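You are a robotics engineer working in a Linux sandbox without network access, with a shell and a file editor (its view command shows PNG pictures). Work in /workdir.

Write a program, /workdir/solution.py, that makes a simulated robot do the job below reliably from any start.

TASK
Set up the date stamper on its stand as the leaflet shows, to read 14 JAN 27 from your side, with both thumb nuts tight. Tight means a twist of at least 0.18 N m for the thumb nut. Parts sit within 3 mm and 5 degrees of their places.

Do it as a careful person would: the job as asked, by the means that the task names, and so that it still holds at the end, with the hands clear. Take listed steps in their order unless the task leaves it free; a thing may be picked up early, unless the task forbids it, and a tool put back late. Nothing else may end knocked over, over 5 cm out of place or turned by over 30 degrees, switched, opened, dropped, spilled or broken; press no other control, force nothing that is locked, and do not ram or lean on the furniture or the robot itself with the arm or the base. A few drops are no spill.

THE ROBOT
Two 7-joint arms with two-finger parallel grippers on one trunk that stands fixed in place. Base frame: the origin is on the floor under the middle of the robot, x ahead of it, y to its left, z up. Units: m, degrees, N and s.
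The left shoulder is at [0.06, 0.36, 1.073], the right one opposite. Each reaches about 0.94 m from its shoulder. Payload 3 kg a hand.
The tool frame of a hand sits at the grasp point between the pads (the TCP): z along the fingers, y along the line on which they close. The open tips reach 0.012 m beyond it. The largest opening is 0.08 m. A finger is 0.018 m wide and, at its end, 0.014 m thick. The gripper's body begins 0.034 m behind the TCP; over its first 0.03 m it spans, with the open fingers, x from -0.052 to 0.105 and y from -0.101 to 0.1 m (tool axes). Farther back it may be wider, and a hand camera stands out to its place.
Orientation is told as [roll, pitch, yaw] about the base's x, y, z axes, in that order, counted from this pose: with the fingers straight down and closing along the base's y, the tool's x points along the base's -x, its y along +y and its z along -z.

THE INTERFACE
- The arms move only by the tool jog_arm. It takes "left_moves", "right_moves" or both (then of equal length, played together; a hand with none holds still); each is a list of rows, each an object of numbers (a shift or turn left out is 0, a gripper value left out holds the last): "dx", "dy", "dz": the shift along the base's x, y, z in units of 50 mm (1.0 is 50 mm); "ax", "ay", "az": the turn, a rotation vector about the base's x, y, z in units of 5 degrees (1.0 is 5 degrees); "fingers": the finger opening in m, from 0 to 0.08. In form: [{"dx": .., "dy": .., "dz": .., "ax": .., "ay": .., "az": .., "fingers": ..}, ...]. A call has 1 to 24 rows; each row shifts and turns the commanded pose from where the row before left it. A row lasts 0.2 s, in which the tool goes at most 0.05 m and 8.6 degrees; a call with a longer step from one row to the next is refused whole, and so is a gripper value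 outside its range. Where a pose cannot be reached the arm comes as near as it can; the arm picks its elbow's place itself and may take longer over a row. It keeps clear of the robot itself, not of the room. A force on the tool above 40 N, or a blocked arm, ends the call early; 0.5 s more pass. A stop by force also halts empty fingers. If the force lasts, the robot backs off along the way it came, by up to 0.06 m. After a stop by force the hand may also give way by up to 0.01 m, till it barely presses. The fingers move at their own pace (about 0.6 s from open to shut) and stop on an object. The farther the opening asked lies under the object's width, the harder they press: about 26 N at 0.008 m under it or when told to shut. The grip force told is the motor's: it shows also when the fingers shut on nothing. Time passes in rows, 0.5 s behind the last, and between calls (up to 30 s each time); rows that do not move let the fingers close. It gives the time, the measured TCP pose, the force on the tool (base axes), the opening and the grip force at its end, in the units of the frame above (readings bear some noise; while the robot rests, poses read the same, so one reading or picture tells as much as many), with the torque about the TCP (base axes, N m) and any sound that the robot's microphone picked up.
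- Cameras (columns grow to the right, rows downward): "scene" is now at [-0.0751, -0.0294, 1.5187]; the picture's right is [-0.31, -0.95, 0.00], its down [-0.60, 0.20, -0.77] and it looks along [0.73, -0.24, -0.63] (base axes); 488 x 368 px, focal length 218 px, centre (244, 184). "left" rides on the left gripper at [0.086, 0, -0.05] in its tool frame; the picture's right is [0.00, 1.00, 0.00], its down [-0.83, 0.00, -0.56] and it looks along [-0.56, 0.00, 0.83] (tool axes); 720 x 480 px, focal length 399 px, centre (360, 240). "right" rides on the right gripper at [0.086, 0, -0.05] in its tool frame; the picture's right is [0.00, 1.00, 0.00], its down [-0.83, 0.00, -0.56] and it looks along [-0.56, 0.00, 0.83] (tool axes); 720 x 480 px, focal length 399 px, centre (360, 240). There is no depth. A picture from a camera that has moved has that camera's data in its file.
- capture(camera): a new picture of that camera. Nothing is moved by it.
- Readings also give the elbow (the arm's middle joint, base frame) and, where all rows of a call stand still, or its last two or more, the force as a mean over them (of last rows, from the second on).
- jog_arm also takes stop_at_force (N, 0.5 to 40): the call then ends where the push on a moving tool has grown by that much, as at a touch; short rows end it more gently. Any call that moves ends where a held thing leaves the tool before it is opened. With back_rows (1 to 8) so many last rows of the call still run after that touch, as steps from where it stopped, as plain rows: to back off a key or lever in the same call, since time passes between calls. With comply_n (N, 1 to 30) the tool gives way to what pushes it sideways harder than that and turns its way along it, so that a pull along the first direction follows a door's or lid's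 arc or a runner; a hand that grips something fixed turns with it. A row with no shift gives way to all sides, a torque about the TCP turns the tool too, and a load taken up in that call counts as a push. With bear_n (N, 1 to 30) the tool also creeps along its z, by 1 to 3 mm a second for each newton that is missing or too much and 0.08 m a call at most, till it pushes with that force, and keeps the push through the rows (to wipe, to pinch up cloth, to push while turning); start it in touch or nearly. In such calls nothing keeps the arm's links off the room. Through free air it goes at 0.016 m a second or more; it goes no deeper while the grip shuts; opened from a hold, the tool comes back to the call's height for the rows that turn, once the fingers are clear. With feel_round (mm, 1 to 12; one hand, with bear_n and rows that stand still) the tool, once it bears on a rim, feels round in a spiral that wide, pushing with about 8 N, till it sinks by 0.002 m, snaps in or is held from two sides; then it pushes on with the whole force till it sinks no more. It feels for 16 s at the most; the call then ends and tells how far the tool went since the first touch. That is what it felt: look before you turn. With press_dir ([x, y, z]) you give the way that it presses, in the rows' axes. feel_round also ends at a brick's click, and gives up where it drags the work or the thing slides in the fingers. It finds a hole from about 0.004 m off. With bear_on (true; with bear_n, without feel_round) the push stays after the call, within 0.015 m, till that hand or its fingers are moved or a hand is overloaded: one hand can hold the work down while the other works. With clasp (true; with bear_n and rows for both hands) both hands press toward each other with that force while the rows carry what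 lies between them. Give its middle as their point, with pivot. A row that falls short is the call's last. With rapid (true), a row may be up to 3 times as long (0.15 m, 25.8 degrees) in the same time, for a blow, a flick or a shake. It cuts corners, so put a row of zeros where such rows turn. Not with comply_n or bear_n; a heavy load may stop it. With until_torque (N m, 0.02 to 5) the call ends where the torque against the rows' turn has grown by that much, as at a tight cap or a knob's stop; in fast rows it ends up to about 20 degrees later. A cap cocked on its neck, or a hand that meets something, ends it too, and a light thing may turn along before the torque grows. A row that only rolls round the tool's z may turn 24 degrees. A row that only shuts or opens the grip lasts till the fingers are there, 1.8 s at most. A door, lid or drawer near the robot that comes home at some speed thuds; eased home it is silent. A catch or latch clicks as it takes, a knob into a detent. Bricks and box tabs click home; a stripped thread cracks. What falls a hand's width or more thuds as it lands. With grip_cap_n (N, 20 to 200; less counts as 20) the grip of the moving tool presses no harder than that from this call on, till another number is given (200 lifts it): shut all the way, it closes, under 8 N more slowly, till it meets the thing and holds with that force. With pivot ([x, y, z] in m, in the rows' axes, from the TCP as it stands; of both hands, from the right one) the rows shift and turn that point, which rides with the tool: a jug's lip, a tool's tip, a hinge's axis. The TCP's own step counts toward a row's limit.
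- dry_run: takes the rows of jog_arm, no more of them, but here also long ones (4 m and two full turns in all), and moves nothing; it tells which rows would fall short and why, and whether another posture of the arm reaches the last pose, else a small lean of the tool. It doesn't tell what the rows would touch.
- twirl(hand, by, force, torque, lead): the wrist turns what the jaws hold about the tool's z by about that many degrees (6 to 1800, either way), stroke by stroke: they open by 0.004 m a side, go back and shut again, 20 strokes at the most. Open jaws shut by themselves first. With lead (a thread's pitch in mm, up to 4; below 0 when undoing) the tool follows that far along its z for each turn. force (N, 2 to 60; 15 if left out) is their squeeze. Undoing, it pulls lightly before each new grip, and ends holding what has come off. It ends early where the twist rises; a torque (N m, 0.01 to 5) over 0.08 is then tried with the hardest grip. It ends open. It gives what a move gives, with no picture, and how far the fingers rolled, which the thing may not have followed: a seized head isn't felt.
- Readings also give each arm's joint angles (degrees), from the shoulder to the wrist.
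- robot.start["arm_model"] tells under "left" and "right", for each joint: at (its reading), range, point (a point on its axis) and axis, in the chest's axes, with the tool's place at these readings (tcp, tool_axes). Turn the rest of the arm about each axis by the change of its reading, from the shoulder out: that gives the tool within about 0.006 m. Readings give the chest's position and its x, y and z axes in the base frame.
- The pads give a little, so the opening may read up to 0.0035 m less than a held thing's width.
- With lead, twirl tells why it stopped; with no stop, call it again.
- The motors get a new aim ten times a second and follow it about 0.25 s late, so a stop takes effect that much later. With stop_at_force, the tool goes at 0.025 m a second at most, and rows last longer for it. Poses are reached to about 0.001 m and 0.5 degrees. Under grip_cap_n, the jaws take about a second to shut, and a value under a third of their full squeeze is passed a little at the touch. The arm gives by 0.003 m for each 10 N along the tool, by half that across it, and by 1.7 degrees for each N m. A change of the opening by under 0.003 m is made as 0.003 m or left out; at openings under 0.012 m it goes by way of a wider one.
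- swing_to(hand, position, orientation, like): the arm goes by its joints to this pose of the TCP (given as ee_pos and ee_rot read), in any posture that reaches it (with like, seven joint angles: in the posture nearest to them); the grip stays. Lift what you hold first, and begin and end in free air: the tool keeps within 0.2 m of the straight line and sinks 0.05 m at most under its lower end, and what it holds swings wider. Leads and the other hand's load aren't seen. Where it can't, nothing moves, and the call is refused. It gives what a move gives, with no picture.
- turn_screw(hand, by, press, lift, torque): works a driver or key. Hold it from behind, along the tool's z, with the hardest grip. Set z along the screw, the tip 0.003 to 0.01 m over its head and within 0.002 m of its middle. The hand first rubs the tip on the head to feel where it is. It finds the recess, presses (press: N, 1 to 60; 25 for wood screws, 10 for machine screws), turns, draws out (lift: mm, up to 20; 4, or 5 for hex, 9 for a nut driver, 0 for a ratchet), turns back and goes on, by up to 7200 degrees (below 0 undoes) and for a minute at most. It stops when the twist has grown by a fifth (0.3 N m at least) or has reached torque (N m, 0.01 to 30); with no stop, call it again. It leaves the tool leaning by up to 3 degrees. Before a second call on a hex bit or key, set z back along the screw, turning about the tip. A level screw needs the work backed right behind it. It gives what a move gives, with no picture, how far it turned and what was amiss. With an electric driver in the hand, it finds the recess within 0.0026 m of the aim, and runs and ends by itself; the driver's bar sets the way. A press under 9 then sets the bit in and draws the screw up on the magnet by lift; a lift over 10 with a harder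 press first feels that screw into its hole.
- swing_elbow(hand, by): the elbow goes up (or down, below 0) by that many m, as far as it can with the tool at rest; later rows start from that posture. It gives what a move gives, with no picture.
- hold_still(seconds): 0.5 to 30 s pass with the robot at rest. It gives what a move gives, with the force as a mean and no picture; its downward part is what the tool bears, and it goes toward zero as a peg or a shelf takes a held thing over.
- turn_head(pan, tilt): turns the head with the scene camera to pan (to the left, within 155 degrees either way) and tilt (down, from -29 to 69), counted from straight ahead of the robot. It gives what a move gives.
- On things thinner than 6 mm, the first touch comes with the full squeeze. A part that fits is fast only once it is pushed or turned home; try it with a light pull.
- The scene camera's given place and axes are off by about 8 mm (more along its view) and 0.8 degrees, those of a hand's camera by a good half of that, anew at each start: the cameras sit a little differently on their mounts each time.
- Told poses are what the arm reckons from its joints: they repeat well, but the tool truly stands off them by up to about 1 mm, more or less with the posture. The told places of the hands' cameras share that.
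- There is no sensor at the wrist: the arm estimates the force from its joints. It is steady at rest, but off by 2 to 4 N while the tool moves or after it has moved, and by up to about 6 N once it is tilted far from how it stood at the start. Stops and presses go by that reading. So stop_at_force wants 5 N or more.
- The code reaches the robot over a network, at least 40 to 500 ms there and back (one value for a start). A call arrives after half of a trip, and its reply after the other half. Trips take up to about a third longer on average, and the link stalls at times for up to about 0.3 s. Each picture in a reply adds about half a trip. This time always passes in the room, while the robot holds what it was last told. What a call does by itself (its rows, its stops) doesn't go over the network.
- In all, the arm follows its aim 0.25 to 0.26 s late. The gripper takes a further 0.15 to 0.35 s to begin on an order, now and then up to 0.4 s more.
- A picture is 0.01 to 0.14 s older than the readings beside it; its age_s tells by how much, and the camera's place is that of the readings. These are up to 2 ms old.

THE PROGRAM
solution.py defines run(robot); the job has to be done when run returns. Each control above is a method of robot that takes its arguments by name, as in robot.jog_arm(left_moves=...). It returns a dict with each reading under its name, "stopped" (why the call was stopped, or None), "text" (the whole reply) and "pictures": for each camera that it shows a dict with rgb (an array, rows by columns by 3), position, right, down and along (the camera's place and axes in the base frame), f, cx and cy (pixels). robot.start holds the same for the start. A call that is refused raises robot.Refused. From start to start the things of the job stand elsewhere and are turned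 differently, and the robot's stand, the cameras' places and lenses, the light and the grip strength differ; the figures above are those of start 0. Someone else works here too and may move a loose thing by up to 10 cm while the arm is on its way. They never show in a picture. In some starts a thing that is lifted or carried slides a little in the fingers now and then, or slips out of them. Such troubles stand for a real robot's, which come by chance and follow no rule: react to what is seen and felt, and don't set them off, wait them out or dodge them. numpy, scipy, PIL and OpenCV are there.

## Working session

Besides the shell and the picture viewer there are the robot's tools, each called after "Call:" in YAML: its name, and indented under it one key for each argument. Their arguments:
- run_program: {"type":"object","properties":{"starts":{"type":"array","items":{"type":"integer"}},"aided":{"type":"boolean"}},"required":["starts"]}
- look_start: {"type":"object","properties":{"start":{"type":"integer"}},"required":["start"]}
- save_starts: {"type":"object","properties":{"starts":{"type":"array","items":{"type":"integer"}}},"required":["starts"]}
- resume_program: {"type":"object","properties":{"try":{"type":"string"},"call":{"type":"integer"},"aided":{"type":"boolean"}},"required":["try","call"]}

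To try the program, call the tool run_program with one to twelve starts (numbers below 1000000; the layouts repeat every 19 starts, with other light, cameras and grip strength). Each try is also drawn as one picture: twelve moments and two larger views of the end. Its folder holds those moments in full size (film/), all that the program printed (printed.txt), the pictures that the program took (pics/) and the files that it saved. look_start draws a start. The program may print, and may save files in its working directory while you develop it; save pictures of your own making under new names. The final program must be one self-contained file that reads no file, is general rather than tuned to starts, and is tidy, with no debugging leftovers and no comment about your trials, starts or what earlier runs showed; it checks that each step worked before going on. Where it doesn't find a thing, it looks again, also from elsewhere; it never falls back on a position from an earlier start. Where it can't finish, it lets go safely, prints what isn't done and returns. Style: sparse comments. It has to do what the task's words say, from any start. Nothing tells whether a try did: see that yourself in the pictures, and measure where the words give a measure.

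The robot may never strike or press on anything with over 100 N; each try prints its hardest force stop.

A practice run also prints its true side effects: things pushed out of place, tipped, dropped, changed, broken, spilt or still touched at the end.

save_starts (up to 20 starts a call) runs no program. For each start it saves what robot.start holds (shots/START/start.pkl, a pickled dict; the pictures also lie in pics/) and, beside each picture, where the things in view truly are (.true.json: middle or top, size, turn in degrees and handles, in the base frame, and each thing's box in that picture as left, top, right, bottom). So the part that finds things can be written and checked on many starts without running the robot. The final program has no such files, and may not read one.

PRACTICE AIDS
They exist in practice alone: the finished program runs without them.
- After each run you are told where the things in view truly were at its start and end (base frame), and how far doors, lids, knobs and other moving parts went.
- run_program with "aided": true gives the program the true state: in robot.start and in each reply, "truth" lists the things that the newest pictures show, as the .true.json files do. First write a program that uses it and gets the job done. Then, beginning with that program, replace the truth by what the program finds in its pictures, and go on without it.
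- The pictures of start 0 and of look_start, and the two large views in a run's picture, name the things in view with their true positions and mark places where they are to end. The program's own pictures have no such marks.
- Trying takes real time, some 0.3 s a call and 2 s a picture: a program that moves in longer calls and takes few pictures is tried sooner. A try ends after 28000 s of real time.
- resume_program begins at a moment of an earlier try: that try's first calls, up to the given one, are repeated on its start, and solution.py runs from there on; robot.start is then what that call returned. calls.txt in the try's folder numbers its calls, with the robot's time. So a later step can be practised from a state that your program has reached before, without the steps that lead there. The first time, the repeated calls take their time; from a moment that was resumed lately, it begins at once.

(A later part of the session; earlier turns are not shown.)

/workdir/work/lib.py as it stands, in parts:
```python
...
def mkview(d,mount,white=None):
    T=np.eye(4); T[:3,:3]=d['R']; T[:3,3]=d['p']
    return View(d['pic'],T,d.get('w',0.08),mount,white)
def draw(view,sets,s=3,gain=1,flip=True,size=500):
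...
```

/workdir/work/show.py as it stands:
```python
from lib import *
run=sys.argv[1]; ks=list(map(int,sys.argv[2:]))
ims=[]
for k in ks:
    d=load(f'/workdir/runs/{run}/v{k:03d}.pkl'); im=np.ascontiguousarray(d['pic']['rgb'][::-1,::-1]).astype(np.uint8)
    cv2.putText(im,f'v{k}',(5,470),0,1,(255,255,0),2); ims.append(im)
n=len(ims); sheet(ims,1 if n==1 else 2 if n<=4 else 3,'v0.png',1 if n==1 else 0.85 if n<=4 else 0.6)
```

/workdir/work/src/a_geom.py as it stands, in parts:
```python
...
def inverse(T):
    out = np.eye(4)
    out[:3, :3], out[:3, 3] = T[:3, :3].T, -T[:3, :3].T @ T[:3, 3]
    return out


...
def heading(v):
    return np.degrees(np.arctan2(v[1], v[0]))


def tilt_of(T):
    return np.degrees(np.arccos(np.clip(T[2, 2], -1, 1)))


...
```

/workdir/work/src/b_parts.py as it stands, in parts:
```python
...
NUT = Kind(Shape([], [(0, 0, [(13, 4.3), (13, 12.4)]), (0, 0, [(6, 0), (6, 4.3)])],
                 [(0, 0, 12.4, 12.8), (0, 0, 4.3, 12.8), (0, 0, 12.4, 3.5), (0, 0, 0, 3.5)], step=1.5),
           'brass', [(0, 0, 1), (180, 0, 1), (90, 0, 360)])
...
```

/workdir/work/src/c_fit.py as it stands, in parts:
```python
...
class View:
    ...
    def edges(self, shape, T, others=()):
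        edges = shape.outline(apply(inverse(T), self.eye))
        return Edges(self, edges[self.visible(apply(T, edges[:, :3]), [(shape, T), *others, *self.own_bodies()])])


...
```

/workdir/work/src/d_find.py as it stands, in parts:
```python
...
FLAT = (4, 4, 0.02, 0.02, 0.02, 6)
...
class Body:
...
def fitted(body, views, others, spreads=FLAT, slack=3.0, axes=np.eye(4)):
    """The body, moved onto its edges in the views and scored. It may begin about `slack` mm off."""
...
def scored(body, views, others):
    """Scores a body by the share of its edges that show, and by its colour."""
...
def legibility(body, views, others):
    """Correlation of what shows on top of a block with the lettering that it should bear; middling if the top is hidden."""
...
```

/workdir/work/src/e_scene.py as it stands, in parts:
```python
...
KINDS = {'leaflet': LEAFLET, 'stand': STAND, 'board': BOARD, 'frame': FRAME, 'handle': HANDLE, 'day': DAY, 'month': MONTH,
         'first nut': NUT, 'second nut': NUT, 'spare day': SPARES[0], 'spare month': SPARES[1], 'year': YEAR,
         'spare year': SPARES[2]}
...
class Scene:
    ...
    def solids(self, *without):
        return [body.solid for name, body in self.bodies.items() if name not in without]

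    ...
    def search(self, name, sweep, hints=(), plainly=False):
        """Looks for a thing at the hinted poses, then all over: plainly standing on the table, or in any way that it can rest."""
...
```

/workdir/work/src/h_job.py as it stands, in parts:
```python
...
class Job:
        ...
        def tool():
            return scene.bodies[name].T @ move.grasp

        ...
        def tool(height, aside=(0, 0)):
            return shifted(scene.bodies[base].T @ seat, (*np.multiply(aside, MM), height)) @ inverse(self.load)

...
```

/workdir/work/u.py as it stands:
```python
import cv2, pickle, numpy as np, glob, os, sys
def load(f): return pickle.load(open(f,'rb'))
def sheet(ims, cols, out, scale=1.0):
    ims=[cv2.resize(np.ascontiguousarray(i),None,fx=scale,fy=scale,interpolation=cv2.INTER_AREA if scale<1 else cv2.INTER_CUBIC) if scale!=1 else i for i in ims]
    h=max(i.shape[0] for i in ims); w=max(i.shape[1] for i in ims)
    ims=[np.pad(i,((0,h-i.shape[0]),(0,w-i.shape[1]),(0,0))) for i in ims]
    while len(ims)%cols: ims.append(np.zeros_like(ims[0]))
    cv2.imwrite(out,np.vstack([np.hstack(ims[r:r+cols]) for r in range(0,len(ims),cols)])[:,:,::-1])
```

Call:
run_program:
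  starts: [0]

```text
start 0: the program ran to its end; ended at 545 s after 281 calls; force stops 4, the hardest at 60 N; side effects: ds frame is still touched; ds handle is still touched; ds nut is still touched; picture: runs/017_start0/film.png
truly, at the start (base frame, m): stamp stand middle [0.744, -0.331, 0.747], turned -93.0 degrees; type frame middle [0.605, -0.297, 0.752], turned -98.0 degrees; month block middle [0.589, -0.167, 0.745], turned 14.0 degrees; day block middle [0.79, -0.163, 0.745], turned 52.0 degrees; year block middle [0.633, 0.037, 0.745], turned 150.0 degrees; stamp handle middle [0.751, -0.576, 0.757], turned -56.0 degrees; thumb nut middle [0.619, -0.559, 0.736], turned 52.0 degrees; thumb nut middle [0.626, -0.442, 0.736], turned -9.0 degrees; year block middle [0.672, -0.04, 0.753], turned -90.0 degrees; month block middle [0.727, -0.095, 0.753], turned -90.0 degrees; day block middle [0.672, -0.15, 0.753], turned -90.0 degrees; type board middle [0.7, -0.095, 0.734], turned -90.0 degrees; timer knob middle [0.74, 0.12, 0.738], turned -55.0 degrees; pressing arm middle [0.625, 0.196, 0.751], turned -90.0 degrees; hinge pin middle [0.749, 0.21, 0.755], turned -90.0 degrees; pin rest middle [0.749, 0.21, 0.743], turned -90.0 degrees
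truly, at the end (base frame, m): stamp stand middle [0.744, -0.331, 0.747], turned -93.0 degrees; type frame middle [0.495, -0.449, 1.029], turned 0.0 degrees; month block middle [0.498, -0.448, 1.029], turned 0.0 degrees; day block middle [0.486, -0.448, 1.057], turned 0.0 degrees; year block middle [0.763, -0.338, 0.762], turned 114.0 degrees; stamp handle middle [0.453, -0.44, 1.013], turned -156.0 degrees; thumb nut middle [0.447, -0.449, 1.071], turned 130.0 degrees; heating strip middle [0.62, 0.455, 0.748], turned -90.0 degrees; strip rest middle [0.62, 0.455, 0.738], turned -90.0 degrees; insulating bar middle [0.615, 0.665, 0.736], turned -90.0 degrees; pressing arm middle [0.625, 0.196, 0.751], turned -90.0 degrees; sealing machine body middle [0.76, 0.41, 0.781], turned -90.0 degrees
14  0.35 -0.  ] 0.03
v81     confirm frame 0.46 [-0.19  5.36 -0.01] 0.07
v81     confirm spare year 0.42 [-0.08  0.43 -0.  ] 0.54
v81   STOPPED: stopped in row 10 (right hand): the force on the tool passed its limit at 54 N (the readings are from after the stop); the commanded pose is now the measured one [ 678.5 -372.1  874.7] [-0.2  1.6  1.7]
Looking again: the arm was stopped (stopped in row 10 (right hand): the force on the tool passed its limit at 54 N (the readings are from after the stop); the commanded pose is now the measured one)
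v81 SURPRISE the arm was stopped (stopped in row 10 (right hand): the force on the tool passed its limit at 54 N (the readings are from after the stop); the commanded pose is now the measured one)
v81   short by [-0.3 -0.9 -2. ] 0.29 [-12.9, 26.7, 12.2, 112.9, -8.9, 40.2, 31.3] 
v89     confirm leaflet 0.65 [-0.31 -0.11  0.01] 0.15
v89     confirm stand 0.58 [-0.13 -0.07  0.02] 0.12
v89     confirm second nut 0.64 [0.18 0.13 0.  ] 5.83
v89     confirm spare day 0.61 [-0.12 -0.19 -0.  ] 0.36
v89     confirm board 0.55 [-0.25 -0.17 -0.  ] 0.01
v89     confirm frame 0.47 [-0.13 -5.73 -0.  ] 0.13
v89     confirm month 0.32 [-0.4  -0.25 -0.  ] 0.51
v89     confirm spare year 0.76 [ 0.16 -0.09  0.  ] 0.32
v89   STOPPED: stopped in row 15 (right hand): the force on the tool passed its limit at 54 N (the readings are from after the stop); the commanded pose is now the measured one [ 631.3 -356.6  853.2] [-1.2  0.6  0.8]
Looking again: the arm was stopped (stopped in row 15 (right hand): the force on the tool passed its limit at 54 N (the readings are from after the stop); the commanded pose is now the measured one)
v89 SURPRISE the arm was stopped (stopped in row 15 (right hand): the force on the tool passed its limit at 54 N (the readings are from after the stop); the commanded pose is now the measured one)
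v89   short by [ 0.5 -0.1 -1.6] 0.30 [-19.6, 20.6, 19.8, 124.5, -13.3, 34.2, 2.6] 
v89   STOPPED: stopped in row 6 (right hand): the force on the tool passed its limit at 60 N (the readings are from after the stop); the commanded pose is now the measured one [ 615.6 -324.4  840.4] [-2.  -1.8 -2.3]
v89   short by [ 2.2  0.1 -1.5] 0.84 [-20.4, 19.0, 23.6, 128.2, -17.7, 31.3, -15.6] 
Not done: the frame is not seated; the day is not seated; the month is not seated; the year is not seated; the handle is not seated; the first nut is not seated; the second nut is not seated; the first nut is not tight; the second nut is not tight
```

```bash
cd /workdir && grep -v "held\|confirm" $(ls -d runs/*_start0 | tail -1)/printed.txt | cut -c1-200
```

```text
v7 right camera [-0.37  2.97 -1.05  0.42 -0.15 -0.38] [110.73 111.28 102.46]
v7 table 729.22 front 0.55 leaflet 0.69; stand 0.59; board 0.59; frame 0.66; handle 0.61; day 0.83; month 0.66; first nut 0.68; second nut 0.64; spare day 0.69; spare month 0.78; year 0.76; spare year
v7 FRAME 0.40 right lean 0.01 0.01 seat
v9   grip 39.80 26.30 [ 0.   0.2 -0.9]
v10   in hand 0.70 [-0.    0.08 -0.25] 0.28
v13   sunk [ 0.13 -0.11  0.03] [ 1.   0.5 -2.4]
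v14 DAY 13.33 right lean 20.00 20.00 [ 0.66 -0.23  0.73]
v16   grip 21.40 25.70 [ 1.2  0.7 -0.5]
v17   in hand 0.56 [-0.01 -0.06 -0.23] 0.60
v18   down [0.2  0.67 0.33] [0.3 1.7 3.8]
v19 DAY 0.66 right lean 0.00 0.01 seat
v21   grip 20.30 25.80 [ 0.6  0.1 -1.4]
v22   in hand 0.55 [ 0.23 -0.16  0.31] 0.22
v25   sunk [0.35 0.28 0.72] [ 1.6  0.8 -1.2]
v26 MONTH 0.66 right lean 0.00 0.02 seat
Looking again: the month is not where it was
v28 SURPRISE the month is not where it was
v28   short by [-0.9  0.1  1.7] 0.42 [-28.6, 18.7, 8.2, 108.4, -7.4, 64.3, -17.0] 
v32   short by [-1.4  0.3  0.5] 0.32 [8.7, 40.5, 19.5, 74.7, -13.4, 67.4, 29.1] 
v36 table 729.22 front 0.55 leaflet 0.72; stand 0.57; board 0.63; handle 0.59; first nut 0.70; second nut 0.63; spare day 0.74; spare month 0.84; year 0.75; spare year 0.74; frame 0.71; day 0.98; mont
v36 MONTH 0.66 right lean 0.01 0.02 seat
v38   grip 20.40 25.90 [ 0.6  0.1 -0.8]
v39   in hand 0.58 [-0.03  0.02  0.39] 0.12
v42   sunk [ 0.38 -0.78  0.59] [ 0.5 -0.1  1.4]
v43 YEAR 2.66 right lean 0.00 0.02 seat
v45   grip 20.30 26.20 [0.8 0.6 1.8]
v46   in hand 0.59 [ 0.06 -0.14  0.42] 1.27
v49   sunk [-0.28  0.14  0.57] [-0.8  1.6 -0.5]
v50 HANDLE 0.00 right lean 0.01 0.01 seat
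v52   grip 30.70 26.10 [ 2.2  1.2 -0.6]
v53   in hand 0.78 [-0.1   0.1  -0.14] 0.45
v56   sunk [ 0.78 -0.62  0.55] [1.6 1.  1. ]
v57 FIRST NUT 0.00 right lean 0.00 0.00 seat
v59   grip 25.20 25.70 [0.9 0.5 2.1]
v60   in hand 0.60 [-0.74 -0.08  0.23] 0.98
v63   sunk [0.23 0.42 7.06] [ 2.6  1.4 -0.8]
v64   sunk [-0.13 -0.9   5.85] [ 1.3 -0.2 -3.4]
Looking again: the frame is not where it was
v65 SURPRISE the frame is not where it was
v65   short by [0.  0.7 1.9] 0.42 [-20.9, 44.4, 34.7, 89.9, -25.2, 56.0, -119.2] 
v65   short by [ 0.8 -0.7 -1.2] 0.62 [-27.7, 19.2, 7.3, 108.0, -7.3, 64.2, -17.3] 
v73   STOPPED: stopped in row 10 (right hand): the force on the tool passed its limit at 50 N (the readings are from after the stop); the commanded pose is now the measured one [ 677.6 -379.3  867.8] 
Looking again: the arm was stopped (stopped in row 10 (right hand): the force on the tool passed its limit at 50 N (the readings are from after the stop); the commanded pose is now the measured one)
v73 SURPRISE the arm was stopped (stopped in row 10 (right hand): the force on the tool passed its limit at 50 N (the readings are from after the stop); the commanded pose is now the measured one)
v73   short by [-0.2  0.3 -2. ] 0.28 [-13.2, 26.9, 12.0, 112.5, -8.7, 41.1, 27.8] 
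v78   short by [-1.1 -1.1  0.3] 0.46 [-13.0, 28.7, 18.3, 93.6, -10.1, 58.9, 8.2] 
v81   STOPPED: stopped in row 10 (right hand): the force on the tool passed its limit at 54 N (the readings are from after the stop); the commanded pose is now the measured one [ 678.5 -372.1  874.7] 
Looking again: the arm was stopped (stopped in row 10 (right hand): the force on the tool passed its limit at 54 N (the readings are from after the stop); the commanded pose is now the measured one)
v81 SURPRISE the arm was stopped (stopped in row 10 (right hand): the force on the tool passed its limit at 54 N (the readings are from after the stop); the commanded pose is now the measured one)
v81   short by [-0.3 -0.9 -2. ] 0.29 [-12.9, 26.7, 12.2, 112.9, -8.9, 40.2, 31.3] 
v89   STOPPED: stopped in row 15 (right hand): the force on the tool passed its limit at 54 N (the readings are from after the stop); the commanded pose is now the measured one [ 631.3 -356.6  853.2] 
Looking again: the arm was stopped (stopped in row 15 (right hand): the force on the tool passed its limit at 54 N (the readings are from after the stop); the commanded pose is now the measured one)
v89 SURPRISE the arm was stopped (stopped in row 15 (right hand): the force on the tool passed its limit at 54 N (the readings are from after the stop); the commanded pose is now the measured one)
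v89   short by [ 0.5 -0.1 -1.6] 0.30 [-19.6, 20.6, 19.8, 124.5, -13.3, 34.2, 2.6] 
v89   STOPPED: stopped in row 6 (right hand): the force on the tool passed its limit at 60 N (the readings are from after the stop); the commanded pose is now the measured one [ 615.6 -324.4  840.4] [
v89   short by [ 2.2  0.1 -1.5] 0.84 [-20.4, 19.0, 23.6, 128.2, -17.7, 31.3, -15.6] 
Not done: the frame is not seated; the day is not seated; the month is not seated; the year is not seated; the handle is not seated; the first nut is not seated; the second nut is not seated; the firs
```

```bash
cd /workdir/work && grep "^v2[5-8]\|^v36\|^v6[0-5]" ../runs/017_start0/printed.txt | cut -c1-160; python3 show.py 017_start0 27 28 37 62 63 64 65 67 71
```

```text
v25     held 0.61 0.58 [ 2.44  0.1  -1.03] 6.33
v25     confirm frame 0.75 [ 0.27 -0.09  0.02] 0.01
v25   sunk [0.35 0.28 0.72] [ 1.6  0.8 -1.2]
v26     confirm day 0.96 [0.44 1.   0.  ] 0.10
v26 MONTH 0.66 right lean 0.00 0.02 seat
v27     confirm month 0.79 [ 0.17  0.26 -0.01] 0.46
v28     confirm month 0.22 [-1.44 -0.29  0.02] 0.11
v28 SURPRISE the month is not where it was
v28   short by [-0.9  0.1  1.7] 0.42 [-28.6, 18.7, 8.2, 108.4, -7.4, 64.3, -17.0] 
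v36     confirm leaflet 0.72 [ 0.65 -0.06  0.01] 0.08
v36     confirm stand 0.57 [0.26 0.48 0.02] 0.10
v36     confirm board 0.63 [ 0.01 -0.05 -0.  ] 0.09
v36     confirm handle 0.59 [0.13 0.18 0.01] 0.03
v36     confirm first nut 0.70 [-0.    0.35  0.  ] 0.01
v36     confirm second nut 0.63 [0.05 0.17 0.01] 4.68
v36     confirm spare day 0.74 [-0.03  0.04 -0.  ] 0.23
v36     confirm spare month 0.84 [ 0.25 -0.09  0.01] 0.35
v36     confirm year 0.75 [ 0.31 -0.15  0.01] 0.23
v36     confirm spare year 0.74 [ 0.09 -0.16  0.01] 0.51
v36     confirm frame 0.71 [-0.08 -0.2   0.02] 0.14
v36     confirm day 0.98 [-0.03 -1.11  0.01] 0.63
v36 table 729.22 front 0.55 leaflet 0.72; stand 0.57; board 0.63; handle 0.59; first nut 0.70; second nut 0.63; spare day 0.74; spare month 0.84; year 0.75; spa
v36 MONTH 0.66 right lean 0.01 0.02 seat
v60   in hand 0.60 [-0.74 -0.08  0.23] 0.98
v61     held 0.65 0.66 [ 0.32 -0.03 -0.5 ] 0.66
v62     held 0.62 0.70 [ 3.12  0.02 -2.08] 2.94
v62     confirm frame 0.72 [-0.13  0.32 -0.  ] 0.07
v63     held 0.68 0.69 [-0.18  0.05  0.09] 0.10
v63     confirm frame 0.69 [ 0.18 -0.26 -0.  ] 0.04
v63   sunk [0.23 0.42 7.06] [ 2.6  1.4 -0.8]
v64     held 0.69 0.69 [-0.02  0.01 -0.01] 0.26
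v64     confirm frame 0.74 [ 0.15  0.07 -0.  ] 0.02
v64   sunk [-0.13 -0.9   5.85] [ 1.3 -0.2 -3.4]
v65     held 0.69 0.69 [ 0.56 -0.02 -0.36] 0.38
v65     confirm frame 0.23 [-1.41  0.73 -0.  ] 2.23
v65 SURPRISE the frame is not where it was
v65   short by [0.  0.7 1.9] 0.42 [-20.9, 44.4, 34.7, 89.9, -25.2, 56.0, -119.2] 
v65   short by [ 0.8 -0.7 -1.2] 0.62 [-27.7, 19.2, 7.3, 108.0, -7.3, 64.2, -17.3] 
```

View /workdir/work/v0.png

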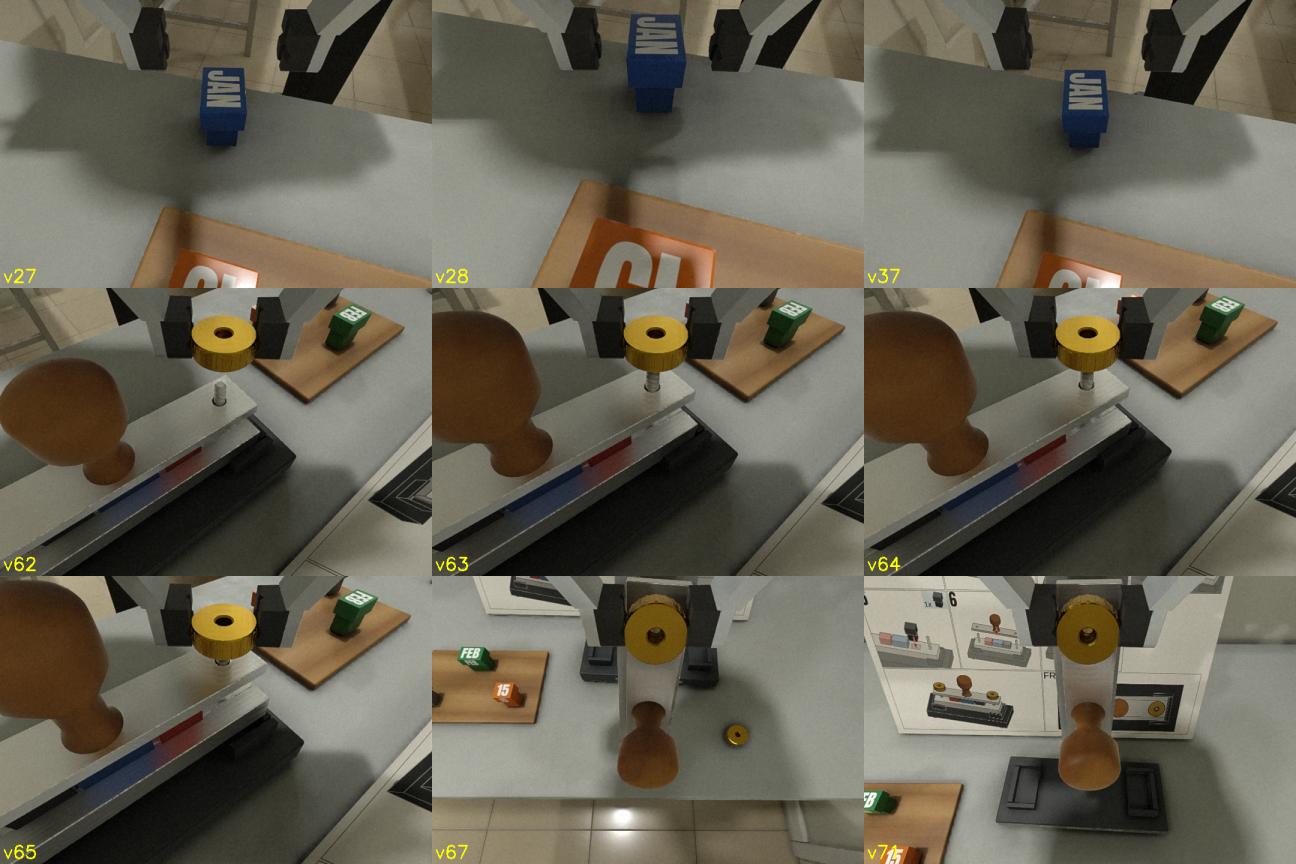

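```bash
cd /workdir/work && cat > t8.py <<'E'
from lib import *
def log(*a): print(*a)
run='017_start0'
def get(k):
    d=load(f'/workdir/runs/{run}/v{k:03d}.pkl'); v=mkview(d,d['mount'],d['white']); j=d['job']
    sc=Scene(); sc.table=j['table']; sc.bodies={n:Body(KINDS[n],T) for n,T in j['bodies'].items()}
    return d,v,j,sc
ims=[]
d,v,j,sc=get(28); b=sc.bodies['month']; o=sc.solids('month')
f=fitted(b,[v],o); print('month',f.score,(f.T-b.T)[:3,3]*1000,legibility(f,[v],o),legibility(b,[v],o),scored(b,[v],o).score,d['pic'].get('age_s'))
for q in b,f: ims.append(draw(v,[v.edges(*q.solid,o).search(inverse(v.camera)@q.T,3)],3,1.5,size=420))
for k in 61,62,63,65:
    d,v,j,sc=get(k); T=v.tool@j['load']; print(k,j['load'][:3,3]*1000,tilt_of(j['load']))
    ims.append(draw(v,[v.edges(NUT.shape,T,[]).search(inverse(v.camera)@T,3)],3,1.3,size=420))
sheet(ims,3,'v0.png')
E
python3 t8.py
```

```text
month 0.5618146222348797 [-1.46 -0.29  0.01] 0.46124822845232744 0.11314119117157023 0.47044322712648096 0.042
61 [ 0.74  0.12 17.27] 179.57943377138696
62 [ 0.35  0.09 17.25] 179.40297011170415
63 [ 3.48  0.11 15.17] 177.5650371993207
65 [ 3.39  0.19 15.17] 177.40231053419012
```

View /workdir/work/v0.png

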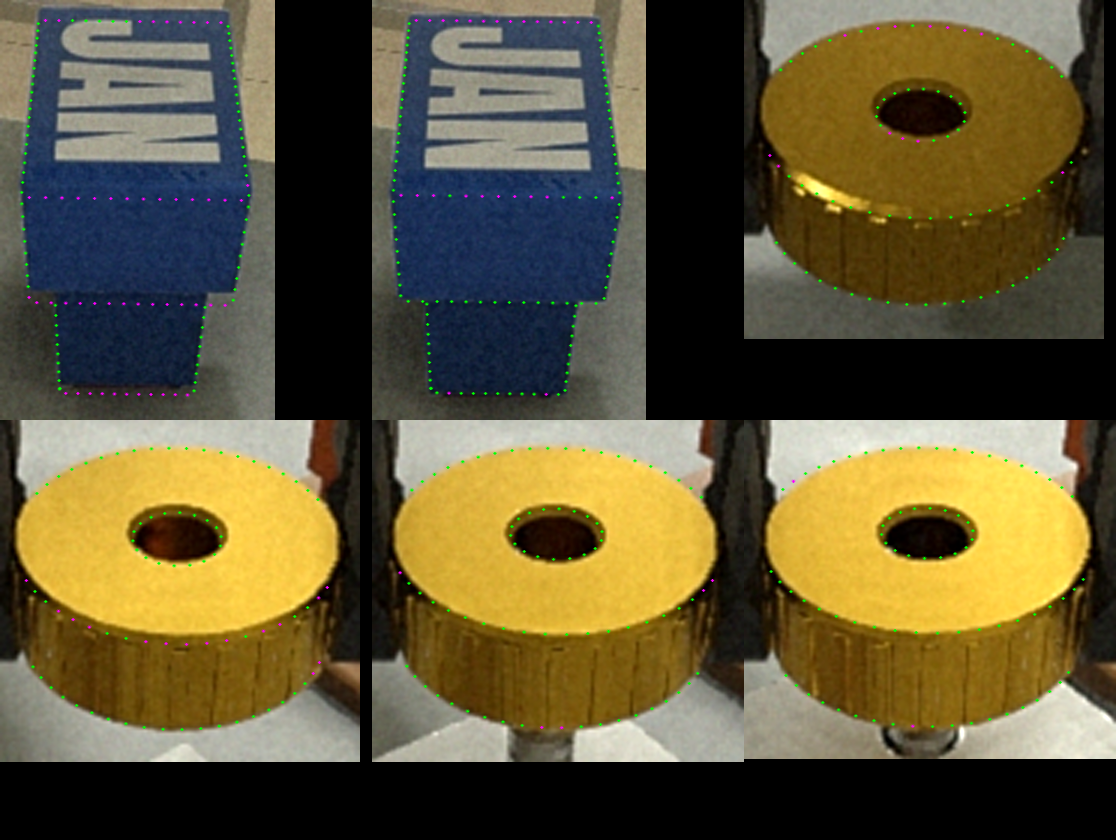

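```bash
cd /workdir/work && cat >> lib.py <<'E'
def log(*a): print(*a)
def get(run,k):
    d=load(f'/workdir/runs/{run}/v{k:03d}.pkl'); v=mkview(d,d['mount'],d['white']); j=d['job']
    sc=Scene(); sc.table=j['table']; sc.front=j['front']; sc.bodies={n:Body(KINDS[n],T) for n,T in j['bodies'].items()}
    if j['held']: v.held=[(KINDS[j['held']].shape,j['load'])]; sc.bodies.pop(j['held'],None)
    return d,v,j,sc
E
cat > t8.py <<'E'
from lib import *
run='017_start0'
for name,ks in [('frame',(8,9)),('day',(15,16)),('day',(20,21)),('month',(27,28)),('month',(37,38)),('year',(44,45)),('handle',(51,52)),('first nut',(58,59)),('stand',(12,13)),('frame',(24,25)),('frame',(41,42)),('frame',(48,49)),('frame',(55,56)),('frame',(62,63))]:
    G=[get(run,k) for k in ks]; V=[g[1] for g in G]; sc=G[1][3]; b=sc.bodies[name]; o=sc.solids(name)
    S=(4,4,2,.02,.02,6); out=[]
    for vs in V,V[:1],V[1:]:
        f=fitted(b,vs,o,S,1.5); out.append(f'{f.score:.2f} {(f.T-b.T)[:3,3]*1000}')
    f=fitted(b,V[1:],o,FLAT,1.5)
    print(name,f'z {b.T[2,3]*1000:.1f}',*out,f'flat {f.score:.2f} {(f.T-b.T)[:2,3]*1000} cam az {heading(V[1].eye-b.middle):.0f}',V[1].tool[2,3]*1000-V[0].tool[2,3]*1000)
E
python3 t8.py
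```

```text
frame z 729.2 0.71 [-0.   -0.08 -0.19] 0.72 [-0.01 -0.02  0.07] 0.70 [ 0.   -0.18 -0.24] flat 0.69 [-0.03 -0.24] cam az -100 -57.30000000000007
day z 729.2 0.63 [ 0.16 -0.14  0.43] 0.63 [ 0.18 -0.16  0.51] 0.58 [ 0.15 -0.12  0.39] flat 0.58 [-0.05  0.06] cam az -41 -26.799999999999955
day z 729.2 0.66 [-0.09  0.2  -0.01] 0.67 [-0.49  0.02 -0.52] 0.65 [-0.16  0.33 -0.02] flat 0.65 [-0.12  0.32] cam az -1 -27.300000000000068
month z 729.2 0.56 [-0.08  0.    1.16] 0.62 [-0.36 -0.09 -0.42] 0.64 [-0.33 -0.05  1.15] flat 0.56 [-1.46 -0.29] cam az 13 -25.199999999999932
month z 729.2 0.67 [-0.08 -0.08 -0.05] 0.59 [-0.23 -0.05 -0.26] 0.65 [-0.11 -0.12 -0.03] flat 0.65 [-0.09 -0.12] cam az 12 -27.899999999999977
year z 729.2 0.72 [ 0.08 -0.01 -0.11] 0.70 [ 0.21 -0.13 -0.26] 0.68 [-0.02  0.11 -0.08] flat 0.68 [-0.11  0.15] cam az 148 -27.59999999999991
handle z 729.2 0.76 [-0.24  0.1   0.29] 0.74 [-0.08 -0.04  0.14] 0.77 [-0.28  0.22  0.3 ] flat 0.76 [-0.07  0.34] cam az -148 -36.60000000000002
first nut z 729.2 0.67 [-1.06 -0.2   1.12] 0.65 [-0.82 -0.18  0.86] 0.64 [-1.08 -0.14  1.15] flat 0.60 [0.38 0.28] cam az -167 -22.199999999999932
stand z 729.2 0.62 [-0.1   0.07 -0.28] 0.60 [ 0.02  0.02 -0.24] 0.64 [-0.22  0.1  -0.3 ] flat 0.62 [-0.24  0.08] cam az -95 -11.899999999999977
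frame z 759.0 0.75 [ 0.13 -0.21  0.42] 0.76 [-0.02 -0.16  0.41] 0.75 [ 0.24 -0.28  0.44] flat 0.74 [ 0.27 -0.09] cam az -95 -12.300000000000068
frame z 759.0 0.72 [-0.05 -0.09  0.18] 0.71 [-0.02 -0.08  0.35] 0.71 [-0.08 -0.12  0.04] flat 0.71 [-0.08 -0.11] cam az -95 -12.499999999999886
frame z 759.0 0.77 [-0.01 -0.27  0.5 ] 0.73 [-0.03 -0.22  0.51] 0.78 [ 0.01 -0.32  0.49] flat 0.75 [ 0.06 -0.09] cam az -95 -11.400000000000091
frame z 759.0 0.75 [0.1  0.09 0.07] 0.73 [ 0.08 -0.01  0.22] 0.74 [ 0.14  0.18 -0.  ] flat 0.74 [0.14 0.18] cam az -4 -12.199999999999932
frame z 759.0 0.78 [-0.93  1.16 -2.49] 0.74 [-0.85  1.02 -2.28] 0.72 [-1.    1.25 -2.63] flat 0.69 [ 0.18 -0.26] cam az 3 -14.399999999999977
```

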